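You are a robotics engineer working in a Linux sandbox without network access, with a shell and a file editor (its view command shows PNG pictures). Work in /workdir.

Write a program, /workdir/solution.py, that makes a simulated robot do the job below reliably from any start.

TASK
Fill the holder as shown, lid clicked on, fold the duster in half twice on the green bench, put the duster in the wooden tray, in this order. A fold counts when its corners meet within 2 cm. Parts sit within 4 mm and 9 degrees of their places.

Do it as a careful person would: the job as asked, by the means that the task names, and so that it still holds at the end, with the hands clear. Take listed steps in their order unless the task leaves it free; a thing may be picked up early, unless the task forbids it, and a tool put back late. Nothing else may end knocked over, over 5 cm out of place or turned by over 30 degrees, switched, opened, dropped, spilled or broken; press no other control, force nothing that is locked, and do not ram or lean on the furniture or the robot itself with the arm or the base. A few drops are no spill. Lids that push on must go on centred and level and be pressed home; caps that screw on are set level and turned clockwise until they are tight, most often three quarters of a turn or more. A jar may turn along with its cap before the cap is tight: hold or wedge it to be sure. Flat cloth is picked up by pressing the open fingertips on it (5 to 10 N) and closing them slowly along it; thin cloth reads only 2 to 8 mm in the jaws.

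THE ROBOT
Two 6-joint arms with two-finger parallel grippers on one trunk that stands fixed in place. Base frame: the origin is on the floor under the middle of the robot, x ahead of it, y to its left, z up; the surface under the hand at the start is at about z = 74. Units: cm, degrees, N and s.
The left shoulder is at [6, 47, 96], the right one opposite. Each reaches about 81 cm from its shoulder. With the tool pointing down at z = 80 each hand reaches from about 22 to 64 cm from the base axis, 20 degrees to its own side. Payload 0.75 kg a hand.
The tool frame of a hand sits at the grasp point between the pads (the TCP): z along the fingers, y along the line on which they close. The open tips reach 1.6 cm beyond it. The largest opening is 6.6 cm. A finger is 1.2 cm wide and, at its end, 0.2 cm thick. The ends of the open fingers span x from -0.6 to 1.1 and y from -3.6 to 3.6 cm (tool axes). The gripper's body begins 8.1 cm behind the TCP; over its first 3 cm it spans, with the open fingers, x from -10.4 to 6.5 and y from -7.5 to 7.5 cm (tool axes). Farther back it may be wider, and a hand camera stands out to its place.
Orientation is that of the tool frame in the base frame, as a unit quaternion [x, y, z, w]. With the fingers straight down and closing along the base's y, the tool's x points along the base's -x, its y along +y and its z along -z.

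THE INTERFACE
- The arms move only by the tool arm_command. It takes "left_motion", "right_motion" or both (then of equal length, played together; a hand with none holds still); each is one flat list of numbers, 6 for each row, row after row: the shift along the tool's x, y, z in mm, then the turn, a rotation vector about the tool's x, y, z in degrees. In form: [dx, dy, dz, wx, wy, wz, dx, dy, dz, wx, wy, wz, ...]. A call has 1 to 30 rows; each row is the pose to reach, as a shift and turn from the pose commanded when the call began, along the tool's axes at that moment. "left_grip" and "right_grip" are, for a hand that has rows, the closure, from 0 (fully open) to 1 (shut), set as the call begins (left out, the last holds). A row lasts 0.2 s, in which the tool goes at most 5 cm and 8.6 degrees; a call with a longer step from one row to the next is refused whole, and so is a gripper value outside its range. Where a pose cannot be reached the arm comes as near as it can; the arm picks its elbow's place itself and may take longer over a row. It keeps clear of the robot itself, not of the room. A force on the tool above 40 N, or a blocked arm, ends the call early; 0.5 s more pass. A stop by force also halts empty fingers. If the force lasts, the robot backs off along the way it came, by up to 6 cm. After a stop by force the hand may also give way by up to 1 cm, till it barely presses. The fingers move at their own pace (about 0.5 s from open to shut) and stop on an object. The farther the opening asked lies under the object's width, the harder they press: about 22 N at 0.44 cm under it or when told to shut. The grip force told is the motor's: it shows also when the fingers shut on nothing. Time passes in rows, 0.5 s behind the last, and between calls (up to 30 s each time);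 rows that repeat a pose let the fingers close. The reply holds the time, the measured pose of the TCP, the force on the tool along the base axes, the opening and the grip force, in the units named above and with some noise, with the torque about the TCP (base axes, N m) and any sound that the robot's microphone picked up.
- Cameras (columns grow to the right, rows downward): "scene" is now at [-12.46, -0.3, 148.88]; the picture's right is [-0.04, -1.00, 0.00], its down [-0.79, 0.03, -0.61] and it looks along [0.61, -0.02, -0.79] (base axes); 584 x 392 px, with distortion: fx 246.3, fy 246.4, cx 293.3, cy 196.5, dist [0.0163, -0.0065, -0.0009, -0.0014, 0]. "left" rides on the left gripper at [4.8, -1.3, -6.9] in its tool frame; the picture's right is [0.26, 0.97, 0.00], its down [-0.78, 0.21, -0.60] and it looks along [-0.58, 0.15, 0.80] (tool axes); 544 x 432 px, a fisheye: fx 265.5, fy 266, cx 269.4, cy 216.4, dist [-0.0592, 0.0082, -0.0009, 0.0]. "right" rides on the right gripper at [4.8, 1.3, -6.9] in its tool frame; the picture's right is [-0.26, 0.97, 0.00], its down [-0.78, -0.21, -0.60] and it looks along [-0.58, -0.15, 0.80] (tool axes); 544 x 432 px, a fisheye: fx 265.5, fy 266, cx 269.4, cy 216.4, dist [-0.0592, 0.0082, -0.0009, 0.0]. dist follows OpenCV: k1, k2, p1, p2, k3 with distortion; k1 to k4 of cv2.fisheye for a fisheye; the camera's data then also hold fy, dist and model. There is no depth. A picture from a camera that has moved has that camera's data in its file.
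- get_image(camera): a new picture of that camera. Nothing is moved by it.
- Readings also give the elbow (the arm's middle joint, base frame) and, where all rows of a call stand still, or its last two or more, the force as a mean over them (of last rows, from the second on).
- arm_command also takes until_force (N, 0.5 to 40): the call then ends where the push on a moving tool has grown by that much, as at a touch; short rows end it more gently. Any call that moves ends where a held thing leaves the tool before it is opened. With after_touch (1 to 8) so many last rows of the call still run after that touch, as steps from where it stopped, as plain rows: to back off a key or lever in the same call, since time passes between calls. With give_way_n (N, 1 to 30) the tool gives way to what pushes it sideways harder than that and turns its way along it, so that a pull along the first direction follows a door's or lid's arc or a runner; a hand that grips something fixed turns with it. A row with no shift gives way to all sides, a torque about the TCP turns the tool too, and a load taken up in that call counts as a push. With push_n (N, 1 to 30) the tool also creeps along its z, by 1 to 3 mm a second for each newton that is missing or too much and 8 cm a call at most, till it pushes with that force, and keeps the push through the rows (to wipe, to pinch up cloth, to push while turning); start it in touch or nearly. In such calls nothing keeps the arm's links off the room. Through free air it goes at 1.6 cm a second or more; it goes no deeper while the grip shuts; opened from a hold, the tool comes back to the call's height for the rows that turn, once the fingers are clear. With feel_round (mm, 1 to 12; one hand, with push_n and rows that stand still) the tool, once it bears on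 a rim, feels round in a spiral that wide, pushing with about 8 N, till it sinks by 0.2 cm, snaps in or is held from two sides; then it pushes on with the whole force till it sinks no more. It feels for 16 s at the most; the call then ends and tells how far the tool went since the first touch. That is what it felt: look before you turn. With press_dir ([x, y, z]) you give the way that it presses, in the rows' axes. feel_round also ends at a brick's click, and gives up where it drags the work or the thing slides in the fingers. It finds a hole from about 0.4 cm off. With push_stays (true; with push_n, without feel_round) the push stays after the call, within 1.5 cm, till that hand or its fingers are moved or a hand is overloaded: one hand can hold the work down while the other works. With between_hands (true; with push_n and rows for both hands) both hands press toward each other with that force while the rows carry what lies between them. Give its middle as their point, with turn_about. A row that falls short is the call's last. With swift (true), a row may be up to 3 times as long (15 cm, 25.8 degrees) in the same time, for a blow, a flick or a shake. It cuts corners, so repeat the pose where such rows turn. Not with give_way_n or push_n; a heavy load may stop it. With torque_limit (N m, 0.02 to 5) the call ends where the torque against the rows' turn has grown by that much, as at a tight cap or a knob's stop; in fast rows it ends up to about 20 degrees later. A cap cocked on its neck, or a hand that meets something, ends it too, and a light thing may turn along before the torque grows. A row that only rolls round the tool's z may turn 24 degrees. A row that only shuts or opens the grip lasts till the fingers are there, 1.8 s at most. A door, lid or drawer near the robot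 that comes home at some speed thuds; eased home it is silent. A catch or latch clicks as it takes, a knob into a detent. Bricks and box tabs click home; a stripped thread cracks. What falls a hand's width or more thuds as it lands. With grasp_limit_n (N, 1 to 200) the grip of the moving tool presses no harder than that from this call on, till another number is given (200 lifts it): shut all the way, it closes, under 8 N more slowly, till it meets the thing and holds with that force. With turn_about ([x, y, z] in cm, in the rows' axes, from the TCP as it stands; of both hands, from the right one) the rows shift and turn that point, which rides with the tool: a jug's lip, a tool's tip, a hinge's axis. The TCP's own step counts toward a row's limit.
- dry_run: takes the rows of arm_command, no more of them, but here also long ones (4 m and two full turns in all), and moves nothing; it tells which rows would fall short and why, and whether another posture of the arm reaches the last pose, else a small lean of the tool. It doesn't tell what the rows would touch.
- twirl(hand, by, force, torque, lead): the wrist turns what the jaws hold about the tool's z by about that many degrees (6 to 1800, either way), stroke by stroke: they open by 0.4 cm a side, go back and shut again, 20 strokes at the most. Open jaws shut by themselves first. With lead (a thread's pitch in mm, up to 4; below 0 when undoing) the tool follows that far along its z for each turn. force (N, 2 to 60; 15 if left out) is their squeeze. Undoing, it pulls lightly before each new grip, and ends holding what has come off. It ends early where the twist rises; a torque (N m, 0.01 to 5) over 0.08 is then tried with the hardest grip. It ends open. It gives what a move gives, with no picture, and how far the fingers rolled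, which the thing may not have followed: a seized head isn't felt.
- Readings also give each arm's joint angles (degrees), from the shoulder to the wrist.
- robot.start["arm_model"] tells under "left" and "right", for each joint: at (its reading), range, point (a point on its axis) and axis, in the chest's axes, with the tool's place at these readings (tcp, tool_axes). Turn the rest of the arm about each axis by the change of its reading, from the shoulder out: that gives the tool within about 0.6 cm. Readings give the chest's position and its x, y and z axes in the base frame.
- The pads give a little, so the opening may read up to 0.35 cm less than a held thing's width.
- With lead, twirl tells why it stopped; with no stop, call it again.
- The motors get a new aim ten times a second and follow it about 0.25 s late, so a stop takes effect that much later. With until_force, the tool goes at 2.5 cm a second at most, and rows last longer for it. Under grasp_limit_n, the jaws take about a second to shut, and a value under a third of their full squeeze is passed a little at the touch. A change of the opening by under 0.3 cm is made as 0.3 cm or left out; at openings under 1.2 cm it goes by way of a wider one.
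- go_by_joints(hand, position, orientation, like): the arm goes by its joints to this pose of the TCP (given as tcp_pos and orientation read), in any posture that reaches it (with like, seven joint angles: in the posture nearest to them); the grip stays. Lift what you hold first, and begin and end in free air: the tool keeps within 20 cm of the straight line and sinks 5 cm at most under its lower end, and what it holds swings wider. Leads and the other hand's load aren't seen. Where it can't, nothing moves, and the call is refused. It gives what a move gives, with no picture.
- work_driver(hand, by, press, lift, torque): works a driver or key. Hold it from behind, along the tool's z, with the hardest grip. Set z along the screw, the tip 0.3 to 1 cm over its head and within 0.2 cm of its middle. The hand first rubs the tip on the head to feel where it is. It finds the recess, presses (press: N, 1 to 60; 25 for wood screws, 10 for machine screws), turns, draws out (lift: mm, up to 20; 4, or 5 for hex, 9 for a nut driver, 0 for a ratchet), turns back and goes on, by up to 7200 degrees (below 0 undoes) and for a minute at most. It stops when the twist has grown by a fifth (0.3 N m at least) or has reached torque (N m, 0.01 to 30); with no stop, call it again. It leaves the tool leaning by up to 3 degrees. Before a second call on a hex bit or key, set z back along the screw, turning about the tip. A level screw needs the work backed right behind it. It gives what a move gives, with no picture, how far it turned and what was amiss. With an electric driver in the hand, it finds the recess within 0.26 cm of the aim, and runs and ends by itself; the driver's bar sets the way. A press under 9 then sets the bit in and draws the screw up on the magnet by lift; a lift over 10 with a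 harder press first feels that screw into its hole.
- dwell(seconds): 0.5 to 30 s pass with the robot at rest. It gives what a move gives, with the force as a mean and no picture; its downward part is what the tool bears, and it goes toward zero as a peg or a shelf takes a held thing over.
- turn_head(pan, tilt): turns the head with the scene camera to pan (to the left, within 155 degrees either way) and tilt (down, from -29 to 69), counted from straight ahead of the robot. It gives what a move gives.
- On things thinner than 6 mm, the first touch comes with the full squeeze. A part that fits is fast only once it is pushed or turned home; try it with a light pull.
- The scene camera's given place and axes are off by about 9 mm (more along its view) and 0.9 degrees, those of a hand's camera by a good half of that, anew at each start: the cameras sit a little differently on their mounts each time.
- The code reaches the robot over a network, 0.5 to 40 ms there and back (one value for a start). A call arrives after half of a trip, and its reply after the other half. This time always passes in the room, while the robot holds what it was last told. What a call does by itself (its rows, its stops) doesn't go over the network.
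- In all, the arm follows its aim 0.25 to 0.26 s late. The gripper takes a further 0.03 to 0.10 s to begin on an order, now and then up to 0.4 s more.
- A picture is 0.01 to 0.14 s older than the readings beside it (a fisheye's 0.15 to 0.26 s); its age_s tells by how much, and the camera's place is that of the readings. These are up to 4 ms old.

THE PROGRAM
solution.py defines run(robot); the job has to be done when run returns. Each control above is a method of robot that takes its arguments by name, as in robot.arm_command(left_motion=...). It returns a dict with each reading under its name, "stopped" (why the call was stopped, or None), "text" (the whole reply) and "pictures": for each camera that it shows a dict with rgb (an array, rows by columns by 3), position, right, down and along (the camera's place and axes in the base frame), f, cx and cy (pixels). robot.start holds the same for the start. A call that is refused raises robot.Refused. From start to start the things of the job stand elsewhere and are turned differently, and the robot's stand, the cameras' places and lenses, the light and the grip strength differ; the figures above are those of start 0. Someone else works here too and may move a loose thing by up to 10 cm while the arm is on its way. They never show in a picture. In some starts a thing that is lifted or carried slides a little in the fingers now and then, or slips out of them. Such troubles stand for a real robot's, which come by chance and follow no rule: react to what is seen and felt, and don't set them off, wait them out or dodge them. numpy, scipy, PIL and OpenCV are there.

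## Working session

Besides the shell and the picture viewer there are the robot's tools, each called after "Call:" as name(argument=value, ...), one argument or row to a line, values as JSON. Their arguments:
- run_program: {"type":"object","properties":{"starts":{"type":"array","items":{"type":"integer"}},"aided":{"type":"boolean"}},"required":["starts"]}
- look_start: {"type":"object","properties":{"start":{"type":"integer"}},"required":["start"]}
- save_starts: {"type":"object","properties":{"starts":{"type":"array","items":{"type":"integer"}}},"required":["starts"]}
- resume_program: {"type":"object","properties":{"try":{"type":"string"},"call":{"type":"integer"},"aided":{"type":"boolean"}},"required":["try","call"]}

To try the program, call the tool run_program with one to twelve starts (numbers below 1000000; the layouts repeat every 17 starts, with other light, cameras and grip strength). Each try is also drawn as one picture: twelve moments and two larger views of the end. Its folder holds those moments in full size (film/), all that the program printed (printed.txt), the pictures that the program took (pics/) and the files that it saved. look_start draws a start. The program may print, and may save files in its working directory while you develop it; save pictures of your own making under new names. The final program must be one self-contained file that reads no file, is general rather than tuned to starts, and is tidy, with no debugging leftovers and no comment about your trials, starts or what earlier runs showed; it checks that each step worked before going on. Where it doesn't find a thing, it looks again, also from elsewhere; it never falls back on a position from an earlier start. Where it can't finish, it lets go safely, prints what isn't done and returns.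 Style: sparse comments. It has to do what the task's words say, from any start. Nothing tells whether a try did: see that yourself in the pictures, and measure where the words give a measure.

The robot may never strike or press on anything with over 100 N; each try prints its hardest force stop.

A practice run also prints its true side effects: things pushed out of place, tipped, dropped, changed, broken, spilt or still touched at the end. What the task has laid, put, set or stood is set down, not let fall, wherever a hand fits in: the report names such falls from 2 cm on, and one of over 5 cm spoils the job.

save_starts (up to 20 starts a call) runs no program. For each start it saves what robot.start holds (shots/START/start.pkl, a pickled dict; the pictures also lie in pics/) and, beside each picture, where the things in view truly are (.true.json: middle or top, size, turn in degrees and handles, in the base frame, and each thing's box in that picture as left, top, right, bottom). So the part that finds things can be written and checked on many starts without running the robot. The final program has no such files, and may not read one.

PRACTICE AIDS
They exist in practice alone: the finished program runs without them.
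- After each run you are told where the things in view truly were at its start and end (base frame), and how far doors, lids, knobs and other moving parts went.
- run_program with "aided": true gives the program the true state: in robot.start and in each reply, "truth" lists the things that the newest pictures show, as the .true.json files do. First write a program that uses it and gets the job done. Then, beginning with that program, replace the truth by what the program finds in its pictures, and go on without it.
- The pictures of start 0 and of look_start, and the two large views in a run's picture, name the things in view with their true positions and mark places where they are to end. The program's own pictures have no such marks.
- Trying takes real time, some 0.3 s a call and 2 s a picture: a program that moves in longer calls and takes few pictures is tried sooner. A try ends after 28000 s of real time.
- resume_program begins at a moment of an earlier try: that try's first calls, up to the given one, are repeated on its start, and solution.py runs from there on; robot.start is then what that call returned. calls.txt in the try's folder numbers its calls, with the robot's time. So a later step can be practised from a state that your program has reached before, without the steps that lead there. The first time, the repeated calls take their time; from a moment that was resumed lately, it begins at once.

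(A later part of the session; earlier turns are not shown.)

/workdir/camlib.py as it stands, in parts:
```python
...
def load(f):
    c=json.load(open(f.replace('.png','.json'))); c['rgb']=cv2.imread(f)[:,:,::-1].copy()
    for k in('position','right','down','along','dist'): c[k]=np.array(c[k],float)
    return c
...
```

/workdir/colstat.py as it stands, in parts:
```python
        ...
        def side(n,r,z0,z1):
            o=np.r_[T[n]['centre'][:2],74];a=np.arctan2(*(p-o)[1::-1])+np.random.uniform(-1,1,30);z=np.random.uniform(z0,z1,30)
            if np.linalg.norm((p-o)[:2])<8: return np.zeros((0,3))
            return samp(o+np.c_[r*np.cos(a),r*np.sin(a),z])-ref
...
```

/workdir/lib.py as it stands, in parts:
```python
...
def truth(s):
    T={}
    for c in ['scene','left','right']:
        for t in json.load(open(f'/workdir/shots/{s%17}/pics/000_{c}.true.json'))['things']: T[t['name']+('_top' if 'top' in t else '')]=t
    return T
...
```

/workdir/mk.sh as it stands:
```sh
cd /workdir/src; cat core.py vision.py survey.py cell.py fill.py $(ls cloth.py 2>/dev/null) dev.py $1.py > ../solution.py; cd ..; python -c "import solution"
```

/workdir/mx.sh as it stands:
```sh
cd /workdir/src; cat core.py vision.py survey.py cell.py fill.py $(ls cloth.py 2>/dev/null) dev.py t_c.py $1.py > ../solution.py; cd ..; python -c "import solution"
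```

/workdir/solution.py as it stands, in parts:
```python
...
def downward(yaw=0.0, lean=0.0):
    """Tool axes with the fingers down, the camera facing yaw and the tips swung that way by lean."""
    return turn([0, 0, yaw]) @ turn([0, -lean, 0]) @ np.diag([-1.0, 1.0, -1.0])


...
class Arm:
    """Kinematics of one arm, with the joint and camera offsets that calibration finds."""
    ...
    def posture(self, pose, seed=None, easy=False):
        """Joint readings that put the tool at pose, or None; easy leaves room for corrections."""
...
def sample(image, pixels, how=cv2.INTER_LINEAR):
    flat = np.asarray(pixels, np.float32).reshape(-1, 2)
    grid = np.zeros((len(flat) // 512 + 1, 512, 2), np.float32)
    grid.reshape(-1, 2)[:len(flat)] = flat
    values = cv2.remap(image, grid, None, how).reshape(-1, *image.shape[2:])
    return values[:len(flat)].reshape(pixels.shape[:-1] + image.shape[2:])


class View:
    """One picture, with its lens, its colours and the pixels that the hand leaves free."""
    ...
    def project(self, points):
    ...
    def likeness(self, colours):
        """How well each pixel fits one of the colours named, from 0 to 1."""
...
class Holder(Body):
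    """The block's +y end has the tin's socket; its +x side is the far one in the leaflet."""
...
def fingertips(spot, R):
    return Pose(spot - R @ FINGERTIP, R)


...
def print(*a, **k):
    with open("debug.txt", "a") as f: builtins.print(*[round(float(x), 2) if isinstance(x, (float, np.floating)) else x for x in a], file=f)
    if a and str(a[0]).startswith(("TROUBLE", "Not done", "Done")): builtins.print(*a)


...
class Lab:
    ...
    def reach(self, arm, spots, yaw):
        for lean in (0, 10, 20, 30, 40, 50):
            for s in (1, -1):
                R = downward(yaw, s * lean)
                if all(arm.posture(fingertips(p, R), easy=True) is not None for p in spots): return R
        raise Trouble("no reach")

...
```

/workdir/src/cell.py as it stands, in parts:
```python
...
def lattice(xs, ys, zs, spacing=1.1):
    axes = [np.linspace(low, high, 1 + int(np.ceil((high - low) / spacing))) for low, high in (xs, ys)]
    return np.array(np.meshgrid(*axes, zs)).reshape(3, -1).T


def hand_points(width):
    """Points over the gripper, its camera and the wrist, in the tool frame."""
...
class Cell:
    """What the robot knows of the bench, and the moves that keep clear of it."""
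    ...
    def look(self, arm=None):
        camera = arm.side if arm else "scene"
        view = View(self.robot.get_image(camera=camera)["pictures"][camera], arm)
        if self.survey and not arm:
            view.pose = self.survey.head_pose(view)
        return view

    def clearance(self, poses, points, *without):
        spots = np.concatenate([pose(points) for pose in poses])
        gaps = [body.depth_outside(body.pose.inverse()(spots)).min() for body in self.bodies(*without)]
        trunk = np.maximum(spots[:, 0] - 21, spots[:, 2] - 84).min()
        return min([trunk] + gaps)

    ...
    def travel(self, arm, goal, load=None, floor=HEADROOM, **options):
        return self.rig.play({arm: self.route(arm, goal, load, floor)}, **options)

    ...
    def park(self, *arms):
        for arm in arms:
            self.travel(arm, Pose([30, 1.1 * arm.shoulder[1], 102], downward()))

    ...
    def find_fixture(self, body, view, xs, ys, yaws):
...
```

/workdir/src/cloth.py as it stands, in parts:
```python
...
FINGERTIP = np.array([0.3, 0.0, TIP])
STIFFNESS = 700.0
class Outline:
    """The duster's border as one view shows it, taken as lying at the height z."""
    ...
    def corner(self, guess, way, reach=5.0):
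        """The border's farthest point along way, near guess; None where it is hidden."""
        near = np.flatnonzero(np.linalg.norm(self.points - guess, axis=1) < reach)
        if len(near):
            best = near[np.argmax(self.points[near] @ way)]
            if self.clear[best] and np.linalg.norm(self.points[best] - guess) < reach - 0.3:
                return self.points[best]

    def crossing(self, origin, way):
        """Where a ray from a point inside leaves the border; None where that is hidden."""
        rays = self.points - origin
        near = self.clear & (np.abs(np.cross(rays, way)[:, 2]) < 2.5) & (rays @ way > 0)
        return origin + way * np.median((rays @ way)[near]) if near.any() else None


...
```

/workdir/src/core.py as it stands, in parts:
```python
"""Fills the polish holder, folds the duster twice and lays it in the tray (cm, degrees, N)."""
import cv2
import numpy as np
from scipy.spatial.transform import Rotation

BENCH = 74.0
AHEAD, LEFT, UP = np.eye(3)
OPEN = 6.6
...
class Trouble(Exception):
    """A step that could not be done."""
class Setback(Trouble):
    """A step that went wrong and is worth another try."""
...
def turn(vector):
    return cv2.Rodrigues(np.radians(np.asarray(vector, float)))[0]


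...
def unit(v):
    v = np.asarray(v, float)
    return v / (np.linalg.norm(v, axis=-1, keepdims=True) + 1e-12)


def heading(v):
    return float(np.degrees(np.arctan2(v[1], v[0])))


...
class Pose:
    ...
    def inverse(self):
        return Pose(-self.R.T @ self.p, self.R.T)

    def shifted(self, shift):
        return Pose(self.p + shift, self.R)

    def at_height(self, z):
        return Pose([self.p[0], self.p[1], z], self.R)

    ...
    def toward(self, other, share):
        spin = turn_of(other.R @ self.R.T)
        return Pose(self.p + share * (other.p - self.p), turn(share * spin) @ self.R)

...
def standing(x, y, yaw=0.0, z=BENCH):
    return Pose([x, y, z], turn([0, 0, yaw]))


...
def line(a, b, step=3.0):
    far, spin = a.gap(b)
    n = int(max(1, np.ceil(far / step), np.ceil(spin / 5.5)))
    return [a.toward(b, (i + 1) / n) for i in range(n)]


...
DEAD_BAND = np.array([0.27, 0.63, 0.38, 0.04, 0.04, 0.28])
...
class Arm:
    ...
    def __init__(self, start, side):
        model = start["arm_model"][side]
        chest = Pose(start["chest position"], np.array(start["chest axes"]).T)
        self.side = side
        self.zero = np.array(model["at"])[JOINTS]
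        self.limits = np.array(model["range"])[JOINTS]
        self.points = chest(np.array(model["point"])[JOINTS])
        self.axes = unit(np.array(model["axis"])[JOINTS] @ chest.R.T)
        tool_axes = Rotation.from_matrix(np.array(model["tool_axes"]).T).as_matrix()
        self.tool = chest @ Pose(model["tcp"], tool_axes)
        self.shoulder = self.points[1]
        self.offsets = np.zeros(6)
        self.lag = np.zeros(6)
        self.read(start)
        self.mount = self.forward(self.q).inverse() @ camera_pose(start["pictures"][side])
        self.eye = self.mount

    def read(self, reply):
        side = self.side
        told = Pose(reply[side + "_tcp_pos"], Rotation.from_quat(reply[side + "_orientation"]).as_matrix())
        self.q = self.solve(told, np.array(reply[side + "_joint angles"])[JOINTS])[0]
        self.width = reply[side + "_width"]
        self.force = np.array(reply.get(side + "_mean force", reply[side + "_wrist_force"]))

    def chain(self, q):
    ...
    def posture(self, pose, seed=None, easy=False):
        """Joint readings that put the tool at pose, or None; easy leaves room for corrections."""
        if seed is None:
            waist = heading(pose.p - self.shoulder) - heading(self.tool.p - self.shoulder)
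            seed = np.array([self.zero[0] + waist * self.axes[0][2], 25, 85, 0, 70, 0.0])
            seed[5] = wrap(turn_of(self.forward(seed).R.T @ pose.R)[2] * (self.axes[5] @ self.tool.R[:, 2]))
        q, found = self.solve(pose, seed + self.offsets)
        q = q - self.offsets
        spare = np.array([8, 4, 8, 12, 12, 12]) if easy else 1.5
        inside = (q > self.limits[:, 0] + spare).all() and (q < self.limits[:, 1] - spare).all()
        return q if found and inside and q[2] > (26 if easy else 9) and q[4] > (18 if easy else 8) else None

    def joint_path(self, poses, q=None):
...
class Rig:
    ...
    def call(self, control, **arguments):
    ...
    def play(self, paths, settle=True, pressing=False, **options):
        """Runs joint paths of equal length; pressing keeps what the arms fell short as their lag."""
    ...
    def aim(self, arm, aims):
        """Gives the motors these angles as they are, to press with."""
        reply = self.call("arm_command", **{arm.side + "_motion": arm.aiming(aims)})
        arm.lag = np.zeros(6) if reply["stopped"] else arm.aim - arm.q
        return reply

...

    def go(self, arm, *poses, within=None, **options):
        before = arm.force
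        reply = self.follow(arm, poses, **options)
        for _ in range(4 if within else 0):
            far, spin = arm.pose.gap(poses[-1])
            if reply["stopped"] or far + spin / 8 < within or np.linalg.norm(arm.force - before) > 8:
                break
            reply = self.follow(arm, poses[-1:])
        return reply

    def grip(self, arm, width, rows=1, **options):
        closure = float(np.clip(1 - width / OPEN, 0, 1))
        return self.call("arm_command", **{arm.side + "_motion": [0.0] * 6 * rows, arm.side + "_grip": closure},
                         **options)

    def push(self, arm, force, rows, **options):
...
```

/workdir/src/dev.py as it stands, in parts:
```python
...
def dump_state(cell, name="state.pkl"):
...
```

Call:
resume_program(
  try="runs/018_start14",
  call=249,
  aided=true,
)

```text
start 14: the program ran to its end; ended at 456 s after 28 calls; force stops 0; side effects: duster is still touched; picture: runs/027_start14/film.png
truly, at the start (base frame, cm): polish tin middle [42.9, 17.9, 76.1], turned -173.0 degrees; lemon oil bottle middle [39.8, 43.7, 78.7], turned 147.0 degrees; round wax brush middle [44.9, 34.7, 79.6], turned -68.0 degrees; pale filler stick middle [45.1, 24.0, 77.1], turned -115.0 degrees; dark filler stick middle [28.2, 32.2, 77.1], turned -125.0 degrees; red lid middle [37.4, 34.0, 74.6], turned -174.0 degrees; duster middle [47.0, -3.1, 74.0], its own corners [[29.7, 14.9, 74.1], [29.4, -19.5, 74.1], [63.5, -20.3, 74.1], [63.8, 14.0, 74.1]], 100% lying open; green bench top [65.0, -3.0, 74.0], turned -90.0 degrees; wooden tray top [44.2, -36.3, 74.5], turned -78.0 degrees
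truly, at the end (base frame, cm): polish tin middle [55.1, 38.6, 77.1], turned -123.0 degrees; lemon oil bottle middle [55.1, 31.8, 79.7], turned -164.0 degrees; round wax brush middle [55.0, 26.5, 80.6], turned -23.0 degrees; pale filler stick middle [53.0, 21.6, 78.1], turned -91.0 degrees; dark filler stick middle [57.2, 21.6, 78.1], turned -91.0 degrees; red lid middle [55.1, 38.6, 78.8], turned -138.0 degrees; duster middle [46.4, -2.8, 84.7], its own corners [[46.5, 15.1, 76.9], [45.8, -19.2, 76.4], [46.0, -19.8, 76.5], [46.8, 14.5, 77.1]], 8% lying open; wooden tray top [44.2, -36.3, 74.5], turned -78.0 degrees; wooden tray middle [44.2, -36.3, 75.5], turned -78.0 degrees
```

```bash
cd /workdir && cat $(ls -d runs/* | tail -1)/debug.txt | cut -c1-200
```

```text
left corners [30.   14.38] [63.88 13.12] len 33.9 head [29.75 14.   64.   12.5 ] spot [46.83 10.88]
   bear [-0.05  0.1   0.16] tilt -0.34 F [-1.02  0.88  4.63] trim [0. 0.]
   bear [0.02 0.13 0.14] tilt 0.07 F [-0.12  0.4   4.44] trim [-0.17 -0.23]
right corners [ 29.38 -20.12] [ 63.38 -21.25] len 34.02 head [ 29.   -19.75  63.   -21.25] spot [ 46.43 -19.03]
   bear [-0.11 -0.06  0.16] tilt 0.19 F [-0.03  0.05  5.77] trim [0. 0.]
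left borne [None, None] off 0.03 4.5
right borne [None, 14.99] off -0.11 4.5
22 pinched [None, 11.21] 0.21 [None, 14.11] 0.21 true take-up L 2.1 2.4 R 2.0 2.2
26 up6 [12.21, 12.07] 0.21 [12.75, 12.4] 0.21 true take-up L 4.7 5.0 R 4.1 4.8
28 up18 [[46.5, 15.1, 76.9], [45.8, -19.2, 76.4], [46.0, -19.8, 76.5], [46.8, 14.5, 77.1]] 93.4 0.08 w 0.21 0.21
```

```bash
cd /workdir && cat > t28.py <<'E'
import pickle,numpy as np
from solution import *
from builtins import print
st=pickle.load(open('shots/14/start.pkl','rb'))
L,R=Arm(st,'left'),Arm(st,'right')
print(L.limits.T, R.limits.T)
# min |lean| for fingertips at (x,y,z) with closing axis along y (yaw 0/180) and along x (yaw -90/90)
for yaw in (0,180,-45,135,-90,90):
  for z in (0,18):
    print('left yaw',yaw,'z',z)
    for x in (26,32,38,44,50):
        row=[]
        for y in (15,10,5,0,-5,-10,-15):
            ok=[l for l in range(-50,51,10) if L.posture(fingertips(np.array([x,y,74.+z]),downward(yaw,l)),easy=True) is not None]
            row.append('%d..%d'%(ok[0],ok[-1]) if ok else '-')
        print(' ',x,' '.join('%8s'%r for r in row))
E
python t28.py
```

```text
[[-175. -104.    2. -175. -105. -175.]
 [ 175.   70.  178.  175.  126.  175.]] [[-175. -104.    2. -175. -105. -175.]
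 [ 175.   70.  178.  175.  126.  175.]]
left yaw 0 z 0
  26  -50..50  -50..50  -40..50  -30..50  -10..50   20..30        -
  32  -50..50  -40..50  -30..50  -20..50    0..50        -        -
  38  -40..50  -30..50  -20..50    0..50   20..50        -        -
  44  -20..50  -10..50    0..50   10..50        -        -        -
  50  -10..50    0..50   10..50   30..50        -        -        -
left yaw 0 z 18
  26  -50..50  -50..50  -50..50  -40..50  -10..50   30..50        -
  32  -40..50  -40..50  -30..50  -20..50   10..50   40..50        -
  38  -30..50  -30..50  -20..50    0..50   20..50   50..50        -
  44  -20..50  -10..50    0..50   20..50   40..50        -        -
  50    0..50   10..50   20..50   30..50   50..50        -        -
left yaw 180 z 0
  26  -50..50  -50..50  -50..50  -50..30  -50..20 -30..-20        -
  32  -50..50  -50..40  -50..30  -50..20   -50..0        -        -
  38  -50..40  -50..30  -50..20  -50..10 -50..-20        -        -
  44  -50..30  -50..20   -50..0 -50..-10        -        -        -
  50  -50..10   -50..0 -50..-10 -50..-30        -        -        -
left yaw 180 z 18
  26  -50..50  -50..50  -50..50  -50..40  -50..10 -50..-30        -
  32  -50..50  -50..40  -50..30  -50..20 -50..-10 -50..-40        -
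  38  -50..30  -50..30  -50..20   -50..0 -50..-20 -50..-50        -
  44  -50..20  -50..10   -50..0 -50..-20 -50..-40        -        -
  50  -50..10   -50..0 -50..-20 -50..-30 -50..-50        -        -
left yaw -45 z 0
  26  -50..10  -40..40  -30..40  -20..50    0..50   10..50   30..50
  32  -40..10  -30..10  -20..20  -10..50    0..50   20..50   30..50
  38  -30..10  -20..20  -10..20    0..50   10..30   20..40   40..50
  44  -20..20  -10..20    0..20   10..30   20..30   40..40        -
  50  -10..20    0..20   10..30   20..30   30..40        -        -
left yaw -45 z 18
  26  -40..40  -30..50  -20..50  -10..50    0..50   10..50   30..50
  32  -30..30  -20..40  -20..40    0..50   10..50   20..50   30..50
  38  -20..30  -20..40  -10..40    0..40   20..50   30..50   40..50
  44  -10..40  -10..40    0..40   10..40   20..50   30..50   50..50
  50    0..40   10..40   10..40   20..40   30..50   40..50        -
left yaw 135 z 0
  26 -50..-10 -50..-10   -50..0  -50..20  -50..10 -50..-10 -50..-20
  32        - -50..-40 -50..-10 -50..-10   -50..0 -50..-10 -50..-30
  38        -        - -50..-50 -50..-20 -30..-20 -40..-20 -50..-40
  44        -        -        -        - -30..-30 -40..-30        -
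  50 -50..-50        -        -        -        -        -        -
left yaw 135 z 18
  26 -40..-20 -50..-10  -50..20  -50..10   -50..0 -50..-10 -50..-30
  32        - -30..-30 -40..-20 -50..-10 -50..-10 -50..-20 -50..-30
  38        -        - -40..-40 -40..-30 -50..-30 -50..-30 -50..-40
  44        -        -        -        - -40..-40 -50..-40 -50..-50
  50 -40..-30        -        -        -        - -50..-50        -
left yaw -90 z 0
  26  -50..40  -40..40  -30..50  -20..50    0..50   10..50   20..40
  32  -50..50  -30..50  -20..50  -10..50    0..50   20..50   30..50
  38  -40..50  -30..50  -10..50    0..50   10..50   30..50   50..50
  44  -30..50  -10..50    0..50   10..50   30..50   50..50        -
  50  -10..50    0..50   10..50   30..50        -        -        -
left yaw -90 z 18
  26  -40..50  -30..50  -20..50  -10..50    0..50   10..50   30..50
  32  -40..50  -30..50  -20..50  -10..50   10..50   20..50   30..50
  38  -30..50  -20..50  -10..50    0..50   20..50   30..50   40..50
  44  -20..50  -10..50    0..50   20..50   30..50   40..50        -
  50  -10..50   10..50   20..50   30..50   40..50        -        -
left yaw 90 z 0
  26  -50..50  -50..40  -50..30  -50..20   -50..0 -50..-10 -50..-20
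  32  -50..50  -50..40  -50..20  -50..10   -50..0 -50..-20 -50..-30
  38  -50..40  -50..30  -50..20   -50..0 -50..-10 -50..-30 -50..-50
  44  -50..30  -50..20   -50..0 -50..-10 -50..-20 -50..-50        -
  50  -50..10   -50..0 -50..-10 -50..-30        -        -        -
left yaw 90 z 18
  26  -50..40  -50..30  -50..20  -50..10   -50..0 -50..-10 -50..-30
  32  -50..40  -50..30  -50..20  -50..10 -50..-10 -50..-20 -50..-30
  38  -50..30  -50..20  -50..10   -50..0 -50..-20 -50..-30 -50..-40
  44  -50..30  -50..10   -50..0 -50..-10 -50..-30 -50..-40 -50..-50
  50  -50..10   -50..0 -50..-20 -50..-30 -50..-40        -        -
```

```bash
cd /workdir && cat > t29.py <<'E'
import pickle,numpy as np,cv2
from solution import *
from builtins import print
D=pickle.load(open('runs/027_start14/log.pkl','rb'))
pics=[(i+1,c,p) for i,(n,k,r) in enumerate(D['log']) for c,p in r.get('pictures',{}).items()]
print([(i,c) for i,c,p in pics])
o=[]
for i,c,p in (pics[0],pics[1],pics[2]):
    v=View(p); im=p['rgb'][:,:,::-1].copy()
    for (x,z),col in (((20,74),(0,0,255)),((25,74),(255,0,0))):
        px=v.project(np.array([[x,y,z] for y in range(-40,41,4)],float))
        for u in px: cv2.circle(im,tuple(int(a) for a in u),1,col,-1)
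    o.append(cv2.resize(im[:392,:544],None,fx=1,fy=1))
cv2.imwrite('pics/a.png',np.hstack(o))
E
python t29.py
```

```text
[(1, 'scene'), (4, 'left'), (12, 'right'), (17, 'left'), (18, 'right'), (20, 'left'), (21, 'right'), (22, 'scene'), (24, 'left'), (25, 'right'), (26, 'scene'), (28, 'scene')]
```

View /workdir/pics/a.png

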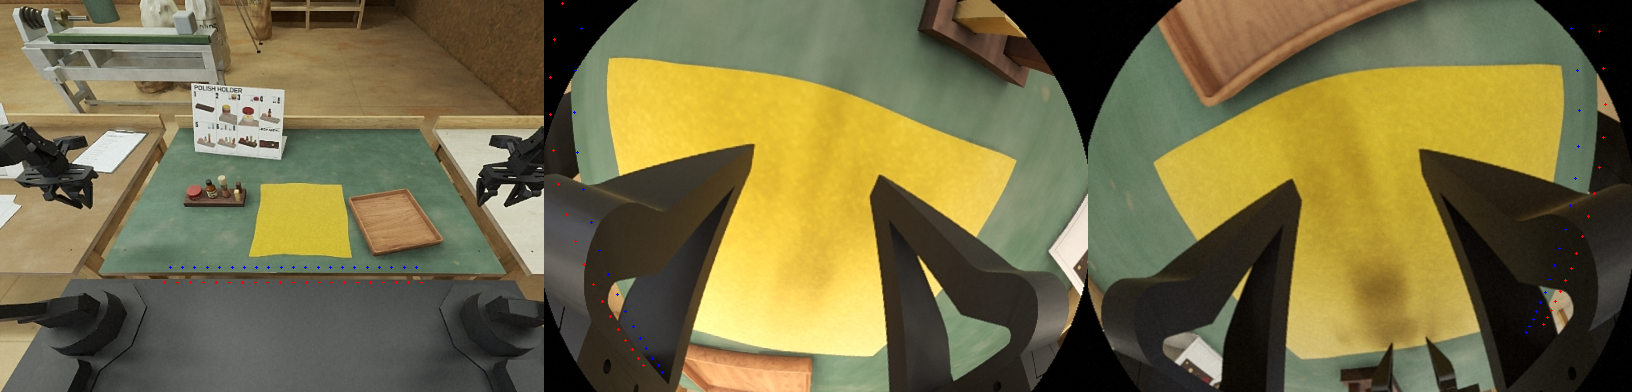

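```bash
cd /workdir && python - <<'E'
s=open('src/core.py').read()
s=s.replace("from scipy.spatial.transform","from scipy.spatial import cKDTree\nfrom scipy.spatial.transform")
s=s.replace('''    def go(self, arm, *poses''','''    def together(self, goals, step=1.5, **options):
        """Moves the hands through their lists of poses in step with each other."""
        paths = {arm: [arm.pose] for arm in goals}
        for poses in zip(*goals.values()):
            n = max(len(line(path[-1], pose, step)) for path, pose in zip(paths.values(), poses))
            for path, pose in zip(paths.values(), poses):
                path += [path[-1].toward(pose, (i + 1) / n) for i in range(n)]
        return self.play({arm: arm.joint_path(path[1:]) for arm, path in paths.items()}, **options)

    def go(self, arm, *poses''')
s=s.replace('''    def grip(self, arm, width, rows=1, **options):
        closure = float(np.clip(1 - width / OPEN, 0, 1))
        return self.call("arm_command", **{arm.side + "_motion": [0.0] * 6 * rows, arm.side + "_grip": closure},
                         **options)
''','''    def grip(self, arms, width, **options):
        for arm in [arms] if isinstance(arms, Arm) else arms:
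            options.update({arm.side + "_motion": [0.0] * 6, arm.side + "_grip": float(np.clip(1 - width / OPEN, 0, 1))})
        return self.call("arm_command", **options)
''')
open('src/core.py','w').write(s)
s=open('src/cell.py').read()
s=s.replace("trunk = np.maximum(spots[:, 0] - 21, spots[:, 2] - 84).min()","trunk = np.maximum(spots[:, 0] - 22, spots[:, 2] - BENCH - 2.5).min()")
open('src/cell.py','w').write(s)
E
cat > src/fold.py <<'E'


PINCH = 4.5
INSET = 2.3


def crease_between(left, right):
    """The frame of a fold line: midway between the spots, its y toward the left hand's."""
    return standing(*(left + right)[:2] / 2, heading(left - right) - 90)


def laying(landing, length):
    """Frames for the fold line that lay what hangs from it out along the landing's x."""
    return [landing.shifted(landing.R @ (x, 0, z)) for x, z in ((length + 1, 0, length + 1),)] if False else [
        landing @ Pose([x, 0, z]) for x, z in ((length + 3, length + 0.5), (length + 2, length - 2), (length / 2 + 2, length / 2), (0, 1.0))]


class Folder:
    def __init__(self, cell):
        self.cell, self.rig = cell, cell.rig
        self.left, self.right = self.arms = cell.rig.arms
        self.hand = hand_points(PINCH)
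        self.side = self.view = None

    # ------------------------------------------------------------ planning

    def is_free(self, frame, xs, ys):
        """Whether this rectangle lies on the bench, clear of what stands there."""
        spots = frame(lattice(xs, ys, [0.0], 1.0))
        bench = sample(self.view.likeness("green yellow straw"), self.view.project(spots))
        near = spots[:, 0] < spots[:, 0].min() + 4
        return (bench[near] > 0.3).mean() > 0.97 and self.cell.clearance([Pose(1.5 * UP)], spots) > 0.8

    def grips(self, arm, spot, frames, yaws):
        """Ways to hold the fingertips at spot that the arm can keep through the frames, the most upright first."""
        for lean in (0, 10, -10, 18, -18, 25, -25, 32, -32, 38, -38, 44, -44):
            for yaw in yaws:
                tool, q = fingertips(spot, downward(yaw, lean)), None
                if tool(self.hand[self.hand[:, 2] < -6])[:, 2].min() < 1.3:
                    continue
                poses = [frame @ tool for frame in frames]
                for pose in poses:
                    q = arm.posture(pose, q, easy=pose is poses[0])
                    if q is None or q[2] < 18:
                        break
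                else:
                    if self.cell.clearance(poses, self.hand) > 1.3:
                        yield tool

    def stations(self, crease, landing):
        """The frames that the fold line passes from the bench up, round and down again."""
        length = self.side / 2
        top, way = crease.shifted((length + 1) * UP), laying(landing, length)
        return [crease, crease.shifted(9 * UP), top] + [top.toward(way[0], share) for share in (0.25, 0.5, 0.75)] + way

    def plan_hands(self, left, right, landing):
        """Tool poses, in the fold line's frame, that keep the hands within reach and clear of each other."""
        crease = crease_between(left, right)
        frames, options = self.stations(crease, landing), []
        for arm, spot, yaws in ((self.left, left, (-90, 90)), (self.right, right, (90, -90))):
            options.append(list(itertools.islice(self.grips(arm, crease.inverse()(spot), frames, yaws), 9)))
            if not options[-1]:
                return None
        for pair in sorted(itertools.product(*options), key=lambda pair: sum(tool.R[2, 2] for tool in pair)):
            if cKDTree(pair[0](self.hand)).query(pair[1](self.hand))[0].min() > 3.0:
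                return dict(zip(self.arms, pair))

    def plan_second(self, near, far):
        """The edges that the left and right hand take, the landing and the hands for a strip with these long edges."""
        spots = pinch_spots([near, far])
        x, y = near.mean(0)[:2]
        for order in ((0, 1), (1, 0)) if y < 0 else ((1, 0), (0, 1)):
            for landing in (standing(x + dx, at) for dx in (1, 4) for at in (np.clip(y, -4, 4), 0)):
                if self.is_free(landing, (-3, self.side / 2 + 4), (-self.side / 4 - 1, self.side / 4 + 1)):
                    hands = self.plan_hands(*spots[list(order)], landing)
                    if hands:
                        return [(near, far)[i] for i in order], landing, hands

    def landings(self):
        """Places for the first fold that leave the second one within reach."""
        half = self.side / 2
        for x, y in sorted(itertools.product(np.arange(22, 44, 1.5), np.arange(-12, 13, 2)), key=lambda p: abs(p[0] - 31) + abs(p[1] + 4)):
            landing = standing(x, y)
            if self.is_free(landing, (-3.5, half + 4), (-half - 0.5, half + 0.5)):
                near, far = (landing([[dx, half, 0], [dx, -half, 0]]) for dx in (-2, half - 2))
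                if self.plan_second(near, far):
                    yield landing

    def plan_first(self, corners):
        """How far the duster must be drawn in first, the landing and the hands."""
        landings = list(itertools.islice(self.landings(), 4))
        print("landings", [l.p[:2] for l in landings])
        for shift in [0 * AHEAD] + [turn([0, 0, way]) @ AHEAD * far for far in (3, 6, 9, 12) for way in (180, 155, 205, 135, 225)]:
            moved = corners + shift
            border = np.linspace(moved, np.roll(moved, 1, 0), 20).reshape(-1, 3)
            if shift.any() and (self.cell.clearance([Pose(3 * UP)], border) < 0.5 or not self.is_free(standing(*moved[:2].mean(0)[:2]), (1, 3), (-5, 5))):
                continue
            for landing in landings:
                hands = self.plan_hands(*pinch_spots([moved[[0, 3]], moved[[1, 2]]]), landing)
                if hands:
                    return shift, landing, hands
        raise Trouble("the duster lies where the hands can't fold it")

    # ------------------------------------------------------------ handling

    def bear(self, arm, tool, force=7.0):
        """Sets both fingertips on the cloth evenly and presses with the shoulder and elbow, which keeps them level."""
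        rig = self.rig
        rig.go(arm, tool.shifted(1.2 * UP), within=0.2)
        goal, trim, extra = tool.shifted(0.2 * UP), np.zeros(6), 1.0
        for attempt in range(7):
            q = arm.posture(goal, arm.q)
            if q is None:
                break
            pose, axes, points = arm.chain(q)
            lever = -np.cross(axes, pose.p - points)[:, 2]
            slack = DEAD_BAND * np.clip(lever / 8, -1, 1)
            lifted = arm.joint_path([goal.shifted(0.3 * UP)], q)[0] - slack
            load = extra * (lever * force / STIFFNESS + slack)
            rig.aim(arm, [lifted + trim] * (2 if attempt else 0) + [q + share * load + trim for share in (0.5, 0.8, 1, 1, 1)])
            tilt = np.degrees(np.arcsin(arm.pose.R[2, 1]))
            print('   bear', arm.pose.p - tool.p, 'tilt', tilt, 'F', arm.force, 'trim', trim[3:5])
            if 0.6 * force < arm.force[2] < 1.6 * force and abs(tilt) < 0.22:
                return
            goal = goal.at_height(arm.pose.p[2])
            extra += 0.2 * (int(arm.force[2] < 0.6 * force) - int(arm.force[2] > 1.6 * force))
            gain = np.cross(axes, tool.R[:, 1])[:, 2] * (0, 0, 0, 1, 1, 0)
            trim -= 0.8 * tilt * gain / (gain @ gain)

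    def ends(self, arm, edge, inward):
        """The two corners of an edge and the outline, as the hand's camera has them."""
        outline = Outline(self.cell.look(arm))
        along = unit(edge[1] - edge[0])
        corners = [outline.corner(edge[0], -inward - along), outline.corner(edge[1], along - inward)]
        if any(corner is None for corner in corners):
            raise Setback("the duster's corners are not to be seen")
        return np.array(corners), outline

    def aim_at(self, arm, edge, inward, inset):
        """The spot just inside the middle of an edge, and the way across the fold line there."""
        edge, outline = self.ends(arm, edge, inward)
        across = unit(edge[1] - edge[0])
        inward = unit(inward - (inward @ across) * across)
        rim = outline.crossing(edge.mean(0) + 3 * inward, -inward)
        print(" ", arm.side, "edge", edge[:, :2].ravel(), np.linalg.norm(edge[1] - edge[0]), "rim", None if rim is None else rim[:2])
        return (edge.mean(0) if rim is None else rim) + inset * inward, edge

    def hover(self, tools):
        """Brings the hands over the duster, the second from its own side."""
        first, second = self.arms
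        self.rig.grip(self.arms, PINCH)
        self.cell.travel(first, tools[first], floor=84)
        self.cell.travel(second, tools[second].shifted(-10 * LEFT), floor=84)
        self.rig.go(second, tools[second])

    def withdraw(self):
        self.rig.grip(self.arms, 3.3)
        self.rig.together({arm: [arm.pose.shifted(8 * UP), arm.pose.shifted(10 * UP + 7 * unit(arm.shoulder * (0, 1, 0)))] for arm in self.arms})
        self.cell.park(*self.arms)

    def fold(self, edges, landing, hands, insets=(INSET, INSET)):
        """Pinches the fold line at both ends, lifts till the halves hang together and lays them down."""
        rig = self.rig
        spots = pinch_spots(edges)
        crease = crease_between(*spots)
        self.hover({arm: (crease @ hands[arm]).shifted(9 * UP) for arm in self.arms})
        inwards = [unit(spots[1] - spots[0]), unit(spots[0] - spots[1])]
        spots, edges = zip(*(self.aim_at(*row) for row in zip(self.arms, edges, inwards, insets)))
        exact = crease_between(*spots)
        tools = {arm: fingertips(spot, crease.R @ hands[arm].R) for arm, spot in zip(self.arms, spots)}
        rig.together({arm: [tool.shifted(2 * UP)] for arm, tool in tools.items()})
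        for arm in self.arms:
            self.bear(arm, tools[arm])
        SNAP(self, "borne", ())
        rig.grip(self.arms, 0, grasp_limit_n=30)
        SNAP(self, "pinched", ("left", "right"))
        hands = {arm: exact.inverse() @ tool for arm, tool in tools.items()}
        frames = self.stations(exact, landing)
        rig.together({arm: [exact.shifted(6 * UP) @ hands[arm]] for arm in self.arms})
        for arm, spot, edge, inward in zip(self.arms, spots, edges, inwards):
            across = unit(edge[1] - edge[0])
            try:
                seen = self.ends(arm, edge + np.outer((5, -5), across), inward)[0]
                print("  halves", arm.side, (seen - arm.pose(FINGERTIP)) @ across, arm.width)
            except Setback as e:
                print(e)
        SNAP(self, "up6", ())
        rig.together({arm: [frame @ hands[arm] for frame in frames[1:-3]] for arm in self.arms})
        SNAP(self, "hanging", ("scene",))
        rig.together({arm: [frame @ hands[arm] for frame in frames[-3:]] for arm in self.arms})
        SNAP(self, "laid", ())
        self.withdraw()

    def survey(self):
        self.view = self.cell.look()
        outline = Outline(self.view)
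        SNAP(self, "outline %s area %.0f\n    true" % (outline.corners[:, :2].round(1).tolist(), outline.area), ())
        return outline.corners

    def fold_first(self):
        corners = self.survey()
        self.side = np.linalg.norm(corners - np.roll(corners, 1, 0), axis=1).mean() + 0.4
        shift, landing, hands = self.plan_first(corners)
        print("plan", shift, landing.p, [t.R[:, 2] for t in hands.values()], [t.R[:, 0] for t in hands.values()])
        self.fold([corners[[0, 3]], corners[[1, 2]]], landing, hands)

    def fold_second(self):
        corners = self.survey()
        plan = self.plan_second(corners[:2], corners[2:])
        if not plan:
            raise Trouble("the folded duster lies where the hands can't fold it again")
        print("plan", plan[0][0][0], plan[1].p, [t.R[:, 2] for t in plan[2].values()], [t.R[:, 0] for t in plan[2].values()])
        self.fold(*plan, [INSET if edge[0, 0] < corners[:, 0].mean() else INSET + 1.0 for edge in plan[0]])


def pinch_spots(edges):
    a, b = (edge.mean(0) for edge in edges)
    return np.array([a + INSET * unit(b - a), b + INSET * unit(a - b)])
E
python - <<'E'
s=open('/workdir/src/fold.py').read()
i=s.index("    return [landing.shifted(landing.R"); j=s.index("\n\n\nclass Folder")
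s=s[:i]+'''    way = (length + 3, length + 0.5), (length + 2, length - 2), (length / 2 + 2, length / 2), (0, 1.0)
    return [landing @ Pose([x, 0, z]) for x, z in way]'''+s[j:]
open('/workdir/src/fold.py','w').write(s)
s=open('/workdir/src/core.py').read()
s=s.replace("import cv2\n","import itertools\n\nimport cv2\n",1)
open('/workdir/src/core.py','w').write(s)
open('/workdir/src/dev.py','a').write('''

def SNAP(f, tag, cams):
    spy = f.cell.robot
    if "duster" not in spy.truth: return print(spy.n, tag)
    if not tag.startswith("outline"):
        for c in cams or ("scene",): spy.get_image(camera=c)
    d = spy.truth["duster"]; C = np.array(d["own_corners"]); D = np.linalg.norm(C[:, None] - C, axis=2)
    pairs = min((max(D[0, 3], D[1, 2]), max(D[0, 1], D[2, 3])))
    print(spy.n, tag, str(C.tolist()).replace(", 74.1]", "]").replace(", ", ","), "top", d["top_z"], "w", f.left.width, f.right.width, "pairs %.1f all %.1f" % (pairs, D.max()))
''')
E
sed -i 's/\$(ls cloth.py 2>\/dev\/null)/cloth.py fold.py/' mk.sh mx.sh
cat > src/e7.py <<'E'


def exp(lab, L, R, rig):
    f = Folder(lab.cell)
    f.fold_first()
    dump_state(lab.cell, 'f1.pkl')
    f.fold_second()
    f.survey()
    dump_state(lab.cell, 'f2.pkl')
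E
sh mx.sh e7
cat > t30.py <<'E'
import pickle,numpy as np,json,glob,time,sys
import solution
from solution import *
from builtins import print
solution.print=lambda *a,**k:None
class Fake:
    def __init__(s,st): s.start=st
for s in ([int(a) for a in sys.argv[1:]] or range(17)):
    st=pickle.load(open(f'shots/{s}/start.pkl','rb'))
    T=json.load(open(glob.glob(f'shots/{s}/pics/*scene*.true.json')[0])); T=T.get('things',T) if isinstance(T,dict) else T
    D={t['name']:t for t in T}; c=Cell(Fake(st)); b=[t['top'] for t in T if t['name']=='green bench'][0] if 'green bench' in D else None
    v=View(st['pictures']['scene'])
    c.find_fixture(c.holder, v, np.arange(30, 76), np.arange(-5, 66), range(-40, 41, 10))
    if b: c.holder.pose=standing(b[0]-10,b[1]+34)
    t=D['wooden tray']; c.tray.pose=standing(*(t.get('centre') or t['top'])[:2],t['yaw'])
    for p in c.parts:
        x,y,_=Holder.sockets.get(p.name,Holder.sockets['tin']); p.pose=c.holder.pose@Pose([x,y,1 if p.name!='lid' else 4.2])
    f=Folder(c); f.view=v; f.side=34.3; edge=c.holder.pose.p[0]-30
    def is_free(frame,xs,ys):
        spots=frame(lattice(xs,ys,[0.],1.)); return spots[:,0].min()>edge-0.7 and c.clearance([Pose(1.5*UP)],spots)>0.8
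    f.is_free=is_free
    C=np.array(D['duster']['own_corners']); C[:,2]=74; t0=time.time()
    desc=lambda h:[(round(heading(-t.R[:,0])),round(np.degrees(np.arcsin(-t.R[2,0]*-1)))) for t in h.values()]
    try:
        sh,l,h=f.plan_first(C); half=17.15
        e,l2,h2=f.plan_second(*(l([[dx,half,0],[dx,-half,0]]) for dx in (-2,half-2)))
        print(s,c.holder.pose.p[:2],'shift',sh[:2],'land',l.p[:2],desc(h),'| left takes x',e[0][0,0].round(),l2.p[:2],desc(h2),'%.0fs'%(time.time()-t0))
    except Trouble as e: print(s,c.holder.pose.p[:2],e)
E
python t30.py
```

```text
Still running in the background as job /tmp/bash_jobs.1000/11652ab587ef (pid 5099).
```

```bash
cat /tmp/bash_jobs.1000/11652ab587ef/stdout /tmp/bash_jobs.1000/11652ab587ef/stderr; kill -- -$(cat /tmp/bash_jobs.1000/11652ab587ef/pid); cd /workdir; timeout 100 python -u -m cProfile -s tottime t30.py 14 | head -20
```

```text
(no output)
```

```bash
cd /workdir && cat > t31.py <<'E'
import pickle,numpy as np,time
from solution import *
from builtins import print
st=pickle.load(open('shots/14/start.pkl','rb'))
L=Arm(st,'left')
print(L.points,L.axes,L.zero,L.tool.p, L.tool.inverse()(L.points[4]))
for e in (5,9,18,26,40,60):
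    q=L.zero.copy(); q[2]=e; p,a,pts=L.chain(q); print(e,np.linalg.norm(pts[4]-L.shoulder))
t=time.time(); [L.posture(Pose([40,10,80],downward())) for i in range(20)]; print((time.time()-t)/20)
t=time.time(); [L.posture(Pose([70,-10,80],downward())) for i in range(20)]; print((time.time()-t)/20)
H=hand_points(4.5); print(len(H))
for ya in (0,180):
  for yb in (0,180):
    print(ya,yb)
    for la in (0,10,18,25,32,38,44):
        A=fingertips(np.zeros(3),downward(ya,la if ya==0 else -la))
        print(la,'%.1f'%A(H[H[:,2]<-6])[:,2].min(),[round(cKDTree(A(H)).query(fingertips(np.array([12.,0,0]),downward(yb,lb if yb==0 else -lb))(H))[0].min(),1) for lb in (-10,0,10,18,25)])
E
timeout 100 python t31.py | sed 's/np.float64//g'
```

```text
[[  6.    47.    91.2 ]
 [  6.    47.    96.  ]
 [ 11.58  42.43 125.72]
 [ 27.06  29.74 125.62]
 [ 34.78  23.41 125.56]
 [ 34.62  23.54 115.09]] [[ 0.    0.   -1.  ]
 [ 0.63  0.77  0.  ]
 [ 0.63  0.77  0.  ]
 [-0.77  0.63  0.01]
 [ 0.63  0.77 -0.  ]
 [ 0.02 -0.01  1.  ]] [39.32  2.42 87.88  0.02 90.86 39.13] [ 34.48  23.66 105.59] [ -0.     0.   -19.97]
5 60.495409553384086
9 60.57317854797743
18 60.47835688131664
26 60.08100411764061
40 58.68334340939322
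60 55.177223235056545
0.0020346760749816893
0.01658834218978882
482
0 0
0 8.2 [(0.3), (0.8), (0.6), (0.2), (0.5)]
10 7.0 [(2.0), (1.2), (0.7), (0.3), (0.3)]
18 5.9 [(3.6), (1.2), (0.8), (1.1), (1.0)]
25 4.9 [(5.3), (3.0), (1.4), (1.0), (1.1)]
32 3.7 [(7.0), (4.9), (2.3), (0.5), (0.3)]
38 2.7 [(8.2), (6.6), (4.1), (1.6), (1.5)]
44 1.6 [(9.4), (8.2), (5.5), (2.8), (0.7)]
0 180
0 8.2 [(0.6), (0.4), (0.1), (0.3), (0.3)]
10 7.0 [(0.3), (0.6), (0.2), (0.2), (0.1)]
18 5.9 [(0.4), (0.5), (0.5), (0.4), (0.2)]
25 4.9 [(0.5), (0.4), (0.6), (0.3), (0.3)]
32 3.7 [(0.9), (0.6), (0.8), (0.2), (0.2)]
38 2.7 [(0.8), (0.6), (0.8), (0.2), (0.2)]
44 1.6 [(2.4), (1.4), (0.6), (0.4), (0.2)]
180 0
0 8.2 [(1.5), (0.4), (0.9), (1.3), (1.2)]
10 7.6 [(2.7), (1.5), (2.1), (2.5), (1.2)]
18 7.0 [(4.0), (2.9), (2.9), (2.3), (1.1)]
25 5.2 [(5.3), (4.1), (3.8), (2.8), (1.0)]
32 3.4 [(6.5), (5.3), (4.8), (3.7), (2.1)]
38 1.8 [(7.6), (6.3), (5.7), (4.7), (3.1)]
44 0.2 [(8.7), (7.3), (6.6), (5.7), (4.2)]
180 180
0 8.2 [(1.2), (0.8), (0.2), (0.2), (0.2)]
10 7.6 [(2.0), (0.3), (0.3), (0.2), (0.4)]
18 7.0 [(2.9), (1.0), (0.1), (0.3), (0.1)]
25 5.2 [(2.8), (0.9), (0.4), (0.5), (0.2)]
32 3.4 [(3.2), (0.7), (0.5), (0.5), (0.3)]
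38 1.8 [(4.0), (1.3), (0.9), (0.3), (0.3)]
44 0.2 [(4.9), (2.3), (1.3), (0.3), (0.2)]
```

```bash
cd /workdir && python - <<'E'
s=open('src/core.py').read()
s=s.replace('''        self.offsets = np.zeros(6)
        self.lag''','''        self.wrist = self.tool.inverse()(self.points[4])
        self.span = np.linalg.norm(np.diff(self.points[[1, 2, 4]], axis=0), axis=1).sum()
        self.offsets = np.zeros(6)
        self.lag''')
s=s.replace('''        if seed is None:
            waist''','''        if np.linalg.norm(pose(self.wrist) - self.shoulder) > self.span:
            return None
        if seed is None:
            waist''')
open('src/core.py','w').write(s)
E
sh mx.sh e7; cat > t32.py <<'E'
import sys; sys.argv=['x','14']
src=open('t30.py').read().split("    try:\n        sh")[0]
exec(src)
half=17.15
for x,y in ((31,-4),(31,0),(29,-2)):
    l=standing(x,y); print(x,y,is_free(l,(-3.5,half+4),(-half-.5,half+.5)))
    near,far=(l([[dx,half,0],[dx,-half,0]]) for dx in (-2,half-2)); sp=pinch_spots([near,far]); print(sp)
    for order in ((0,1),(1,0)):
        a,b=sp[list(order)]; cr=crease_between(a,b); fr=f.stations(cr,standing(x-1,y))
        for arm,p in zip(f.arms,(a,b)):
            t0=time.time(); print(order,arm.side,[(round(heading(-t.R[:,0])),round(np.degrees(np.arcsin(t.R[2,0])))) for t in f.grips(arm,cr.inverse()(p),fr,(-90,90))],'%.1f'%(time.time()-t0))
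E
timeout 200 python -u t32.py
```

```text
31 -4 False
[[31.3  -4.   74.  ]
 [43.85 -4.   74.  ]]
(0, 1) left [(-90, -25)] 0.2
(0, 1) right [(-90, 0), (90, 0)] 0.2
(1, 0) left [] 0.1
(1, 0) right [(90, 0), (90, -10), (90, -18), (90, -25)] 0.3
31 0 True
[[31.3   0.   74.  ]
 [43.85  0.   74.  ]]
(0, 1) left [(-90, -10), (-90, -18), (-90, -25)] 0.3
(0, 1) right [] 0.1
(1, 0) left [] 0.1
(1, 0) right [(90, -10), (90, -18), (90, -25)] 0.3
29 -2 True
[[29.3  -2.   74.  ]
 [41.85 -2.   74.  ]]
(0, 1) left [(-90, -10), (-90, -18), (-90, -25)] 0.3
(0, 1) right [(-90, 0), (90, 0)] 0.2
(1, 0) left [] 0.1
(1, 0) right [(90, 0), (90, -10), (90, -18), (90, -25)] 0.4
```

```bash
cd /workdir && python - <<'E'
s=open('src/fold.py').read()
s=s.replace('''    """Frames for the fold line that lay what hangs from it out along the landing's x."""
    way = (length + 3, length + 0.5), (length + 2, length - 2), (length / 2 + 2, length / 2), (0, 1.0)
''','''    """Frames for the fold line that lay what hangs from it along the landing's x, the free edges at its origin."""
    way = (-4.5, length + 0.5), (-3.5, length - 2), (length / 2 - 4, length / 2), (length - 2, 1.0)
''')
s=s.replace('''            for landing in (standing(x + dx, at) for dx in (1, 4) for at in (np.clip(y, -4, 4), 0)):
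                if self.is_free(landing, (-3, self.side / 2 + 4), (-self.side / 4 - 1, self.side / 4 + 1)):''','''            for landing in (standing(x + dx, at * (1 if order[0] else -1)) for dx in (0, 2) for at in (5, 8, 2)):
                if self.is_free(landing, (-2, self.side / 2 + 1), (-self.side / 4 - 1, self.side / 4 + 1)):''')
s=s.replace("key=lambda p: abs(p[0] - 31) + abs(p[1] + 4)","key=lambda p: abs(p[0] - 28) + abs(abs(p[1]) - 5) + 0.1 * p[1]")
s=s.replace('''self.is_free(landing, (-3.5, half + 4), (-half - 0.5, half + 0.5)):
                near, far = (landing([[dx, half, 0], [dx, -half, 0]]) for dx in (-2, half - 2))''','''self.is_free(landing, (-2, half + 1), (-half - 0.5, half + 0.5)):
                near, far = (landing([[dx, half, 0], [dx, -half, 0]]) for dx in (1, half))''')
open('src/fold.py','w').write(s)
s=open('src/cell.py').read()
s=s.replace("spots[:, 2] - BENCH - 2.5","spots[:, 2] - BENCH - 1.0")
open('src/cell.py','w').write(s)
s=open('t30.py').read()
s=s.replace("for dx in (-2,half-2)","for dx in (1,half)").replace("np.arcsin(-t.R[2,0]*-1)","np.arcsin(-t.R[2,0])")
open('t30.py','w').write(s)
E
sh mx.sh e7; timeout 500 python -u t30.py | sed 's/np.float64//g'
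```

```text
0 [55. 31.] shift [0. 0.] land [28.  4.] [(-90, 0), (90, 0)] | left takes x 45.0 [29.  5.] [(90, 0), (90, 32)] 3s
1 [60. 26.] shift [-3.  0.] land [32.5 -6. ] [(-90, 10), (90, 0)] | left takes x 34.0 [33.5 -5. ] [(-90, 38), (-90, 10)] 3s
2 [60. 26.] shift [-3.  0.] land [32.5 -6. ] [(90, -18), (90, 0)] | left takes x 34.0 [33.5 -5. ] [(-90, 38), (-90, 10)] 3s
3 [50. 36.] shift [0. 0.] land [28. -4.] [(-90, 0), (90, 0)] | left takes x 29.0 [29. -5.] [(-90, 32), (-90, 0)] 3s
4 [55. 31.] shift [0. 0.] land [28. -6.] [(-90, 0), (90, 0)] | left takes x 29.0 [29. -5.] [(-90, 18), (-90, -10)] 3s
5 [60. 16.] shift [-3.  0.] land [32.5 -6. ] [(-90, 25), (90, 0)] | left takes x 34.0 [33.5 -8. ] [(-90, 38), (-90, 10)] 4s
6 [55. 31.] shift [0. 0.] land [28. -6.] [(-90, 0), (90, 0)] | left takes x 29.0 [29. -5.] [(-90, 18), (-90, -10)] 2s
7 [55. 21.] shift [0. 0.] land [28. -6.] [(90, -10), (90, 0)] | left takes x 29.0 [29. -5.] [(-90, 32), (-90, 0)] 3s
8 [55. 31.] shift [0. 0.] land [28. -6.] [(-90, 0), (90, 0)] | left takes x 29.0 [29. -5.] [(-90, 18), (-90, -10)] 3s
9 [55. 31.] shift [0. 0.] land [28. -6.] [(-90, 0), (90, 0)] | left takes x 29.0 [29. -5.] [(-90, 32), (-90, 0)] 3s
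10 [55. 21.] shift [0. 0.] land [28. -6.] [(90, -10), (90, 0)] | left takes x 29.0 [29. -5.] [(-90, 18), (-90, -10)] 3s
11 [55. 36.] shift [0. 0.] land [28. -6.] [(-90, 0), (90, 0)] | left takes x 29.0 [29. -5.] [(-90, 18), (-90, -10)] 3s
12 [50. 31.] shift [0. 0.] land [28. -6.] [(-90, 0), (90, 0)] | left takes x 29.0 [29. -5.] [(-90, 18), (-90, -10)] 3s
13 [55. 41.] shift [0. 0.] land [28.  4.] [(-90, 0), (90, 0)] | left takes x 45.0 [29.  5.] [(90, 0), (90, 32)] 3s
14 [55. 31.] shift [0. 0.] land [28. -4.] [(-90, 0), (90, 0)] | left takes x 29.0 [29. -5.] [(-90, 32), (-90, 0)] 3s
15 [60. 26.] shift [0. 0.] land [32.5 -6. ] [(-90, 10), (90, 0)] | left takes x 34.0 [33.5 -5. ] [(-90, 38), (-90, 10)] 2s
16 [55. 26.] shift [0. 0.] land [28. -6.] [(-90, 0), (90, 0)] | left takes x 29.0 [29. -5.] [(-90, 18), (-90, -10)] 3s
```

Call:
resume_program(
  try="runs/018_start14",
  call=249,
  aided=true,
)

```text
start 14: the program ran to its end; ended at 496 s after 37 calls; force stops 0; side effects: none; picture: runs/028_start14/film.png
truly, at the start (base frame, cm): polish tin middle [42.9, 17.9, 76.1], turned -173.0 degrees; lemon oil bottle middle [39.8, 43.7, 78.7], turned 147.0 degrees; round wax brush middle [44.9, 34.7, 79.6], turned -68.0 degrees; pale filler stick middle [45.1, 24.0, 77.1], turned -115.0 degrees; dark filler stick middle [28.2, 32.2, 77.1], turned -125.0 degrees; red lid middle [37.4, 34.0, 74.6], turned -174.0 degrees; duster middle [47.0, -3.1, 74.0], its own corners [[29.7, 14.9, 74.1], [29.4, -19.5, 74.1], [63.5, -20.3, 74.1], [63.8, 14.0, 74.1]], 100% lying open; green bench top [65.0, -3.0, 74.0], turned -90.0 degrees; wooden tray top [44.2, -36.3, 74.5], turned -78.0 degrees
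truly, at the end (base frame, cm): polish tin middle [55.1, 38.6, 77.1], turned -123.0 degrees; lemon oil bottle middle [55.1, 31.8, 79.7], turned -164.0 degrees; round wax brush middle [55.0, 26.5, 80.6], turned -23.0 degrees; pale filler stick middle [53.0, 21.6, 78.1], turned -91.0 degrees; dark filler stick middle [57.2, 21.6, 78.1], turned -91.0 degrees; red lid middle [55.1, 38.6, 78.8], turned -138.0 degrees; duster middle [36.1, -2.9, 74.2], its own corners [[27.8, 15.0, 74.2], [28.0, -19.5, 74.2], [28.5, -20.1, 74.1], [28.4, 14.2, 74.1]], 53% lying open; green bench top [65.0, -3.0, 74.0], turned -90.0 degrees; wooden tray top [44.2, -36.3, 74.5], turned -78.0 degrees; wooden tray middle [44.2, -36.3, 75.5], turned -78.0 degrees
state f1.pkl 31
TROUBLE the duster's corners are not to be seen
```

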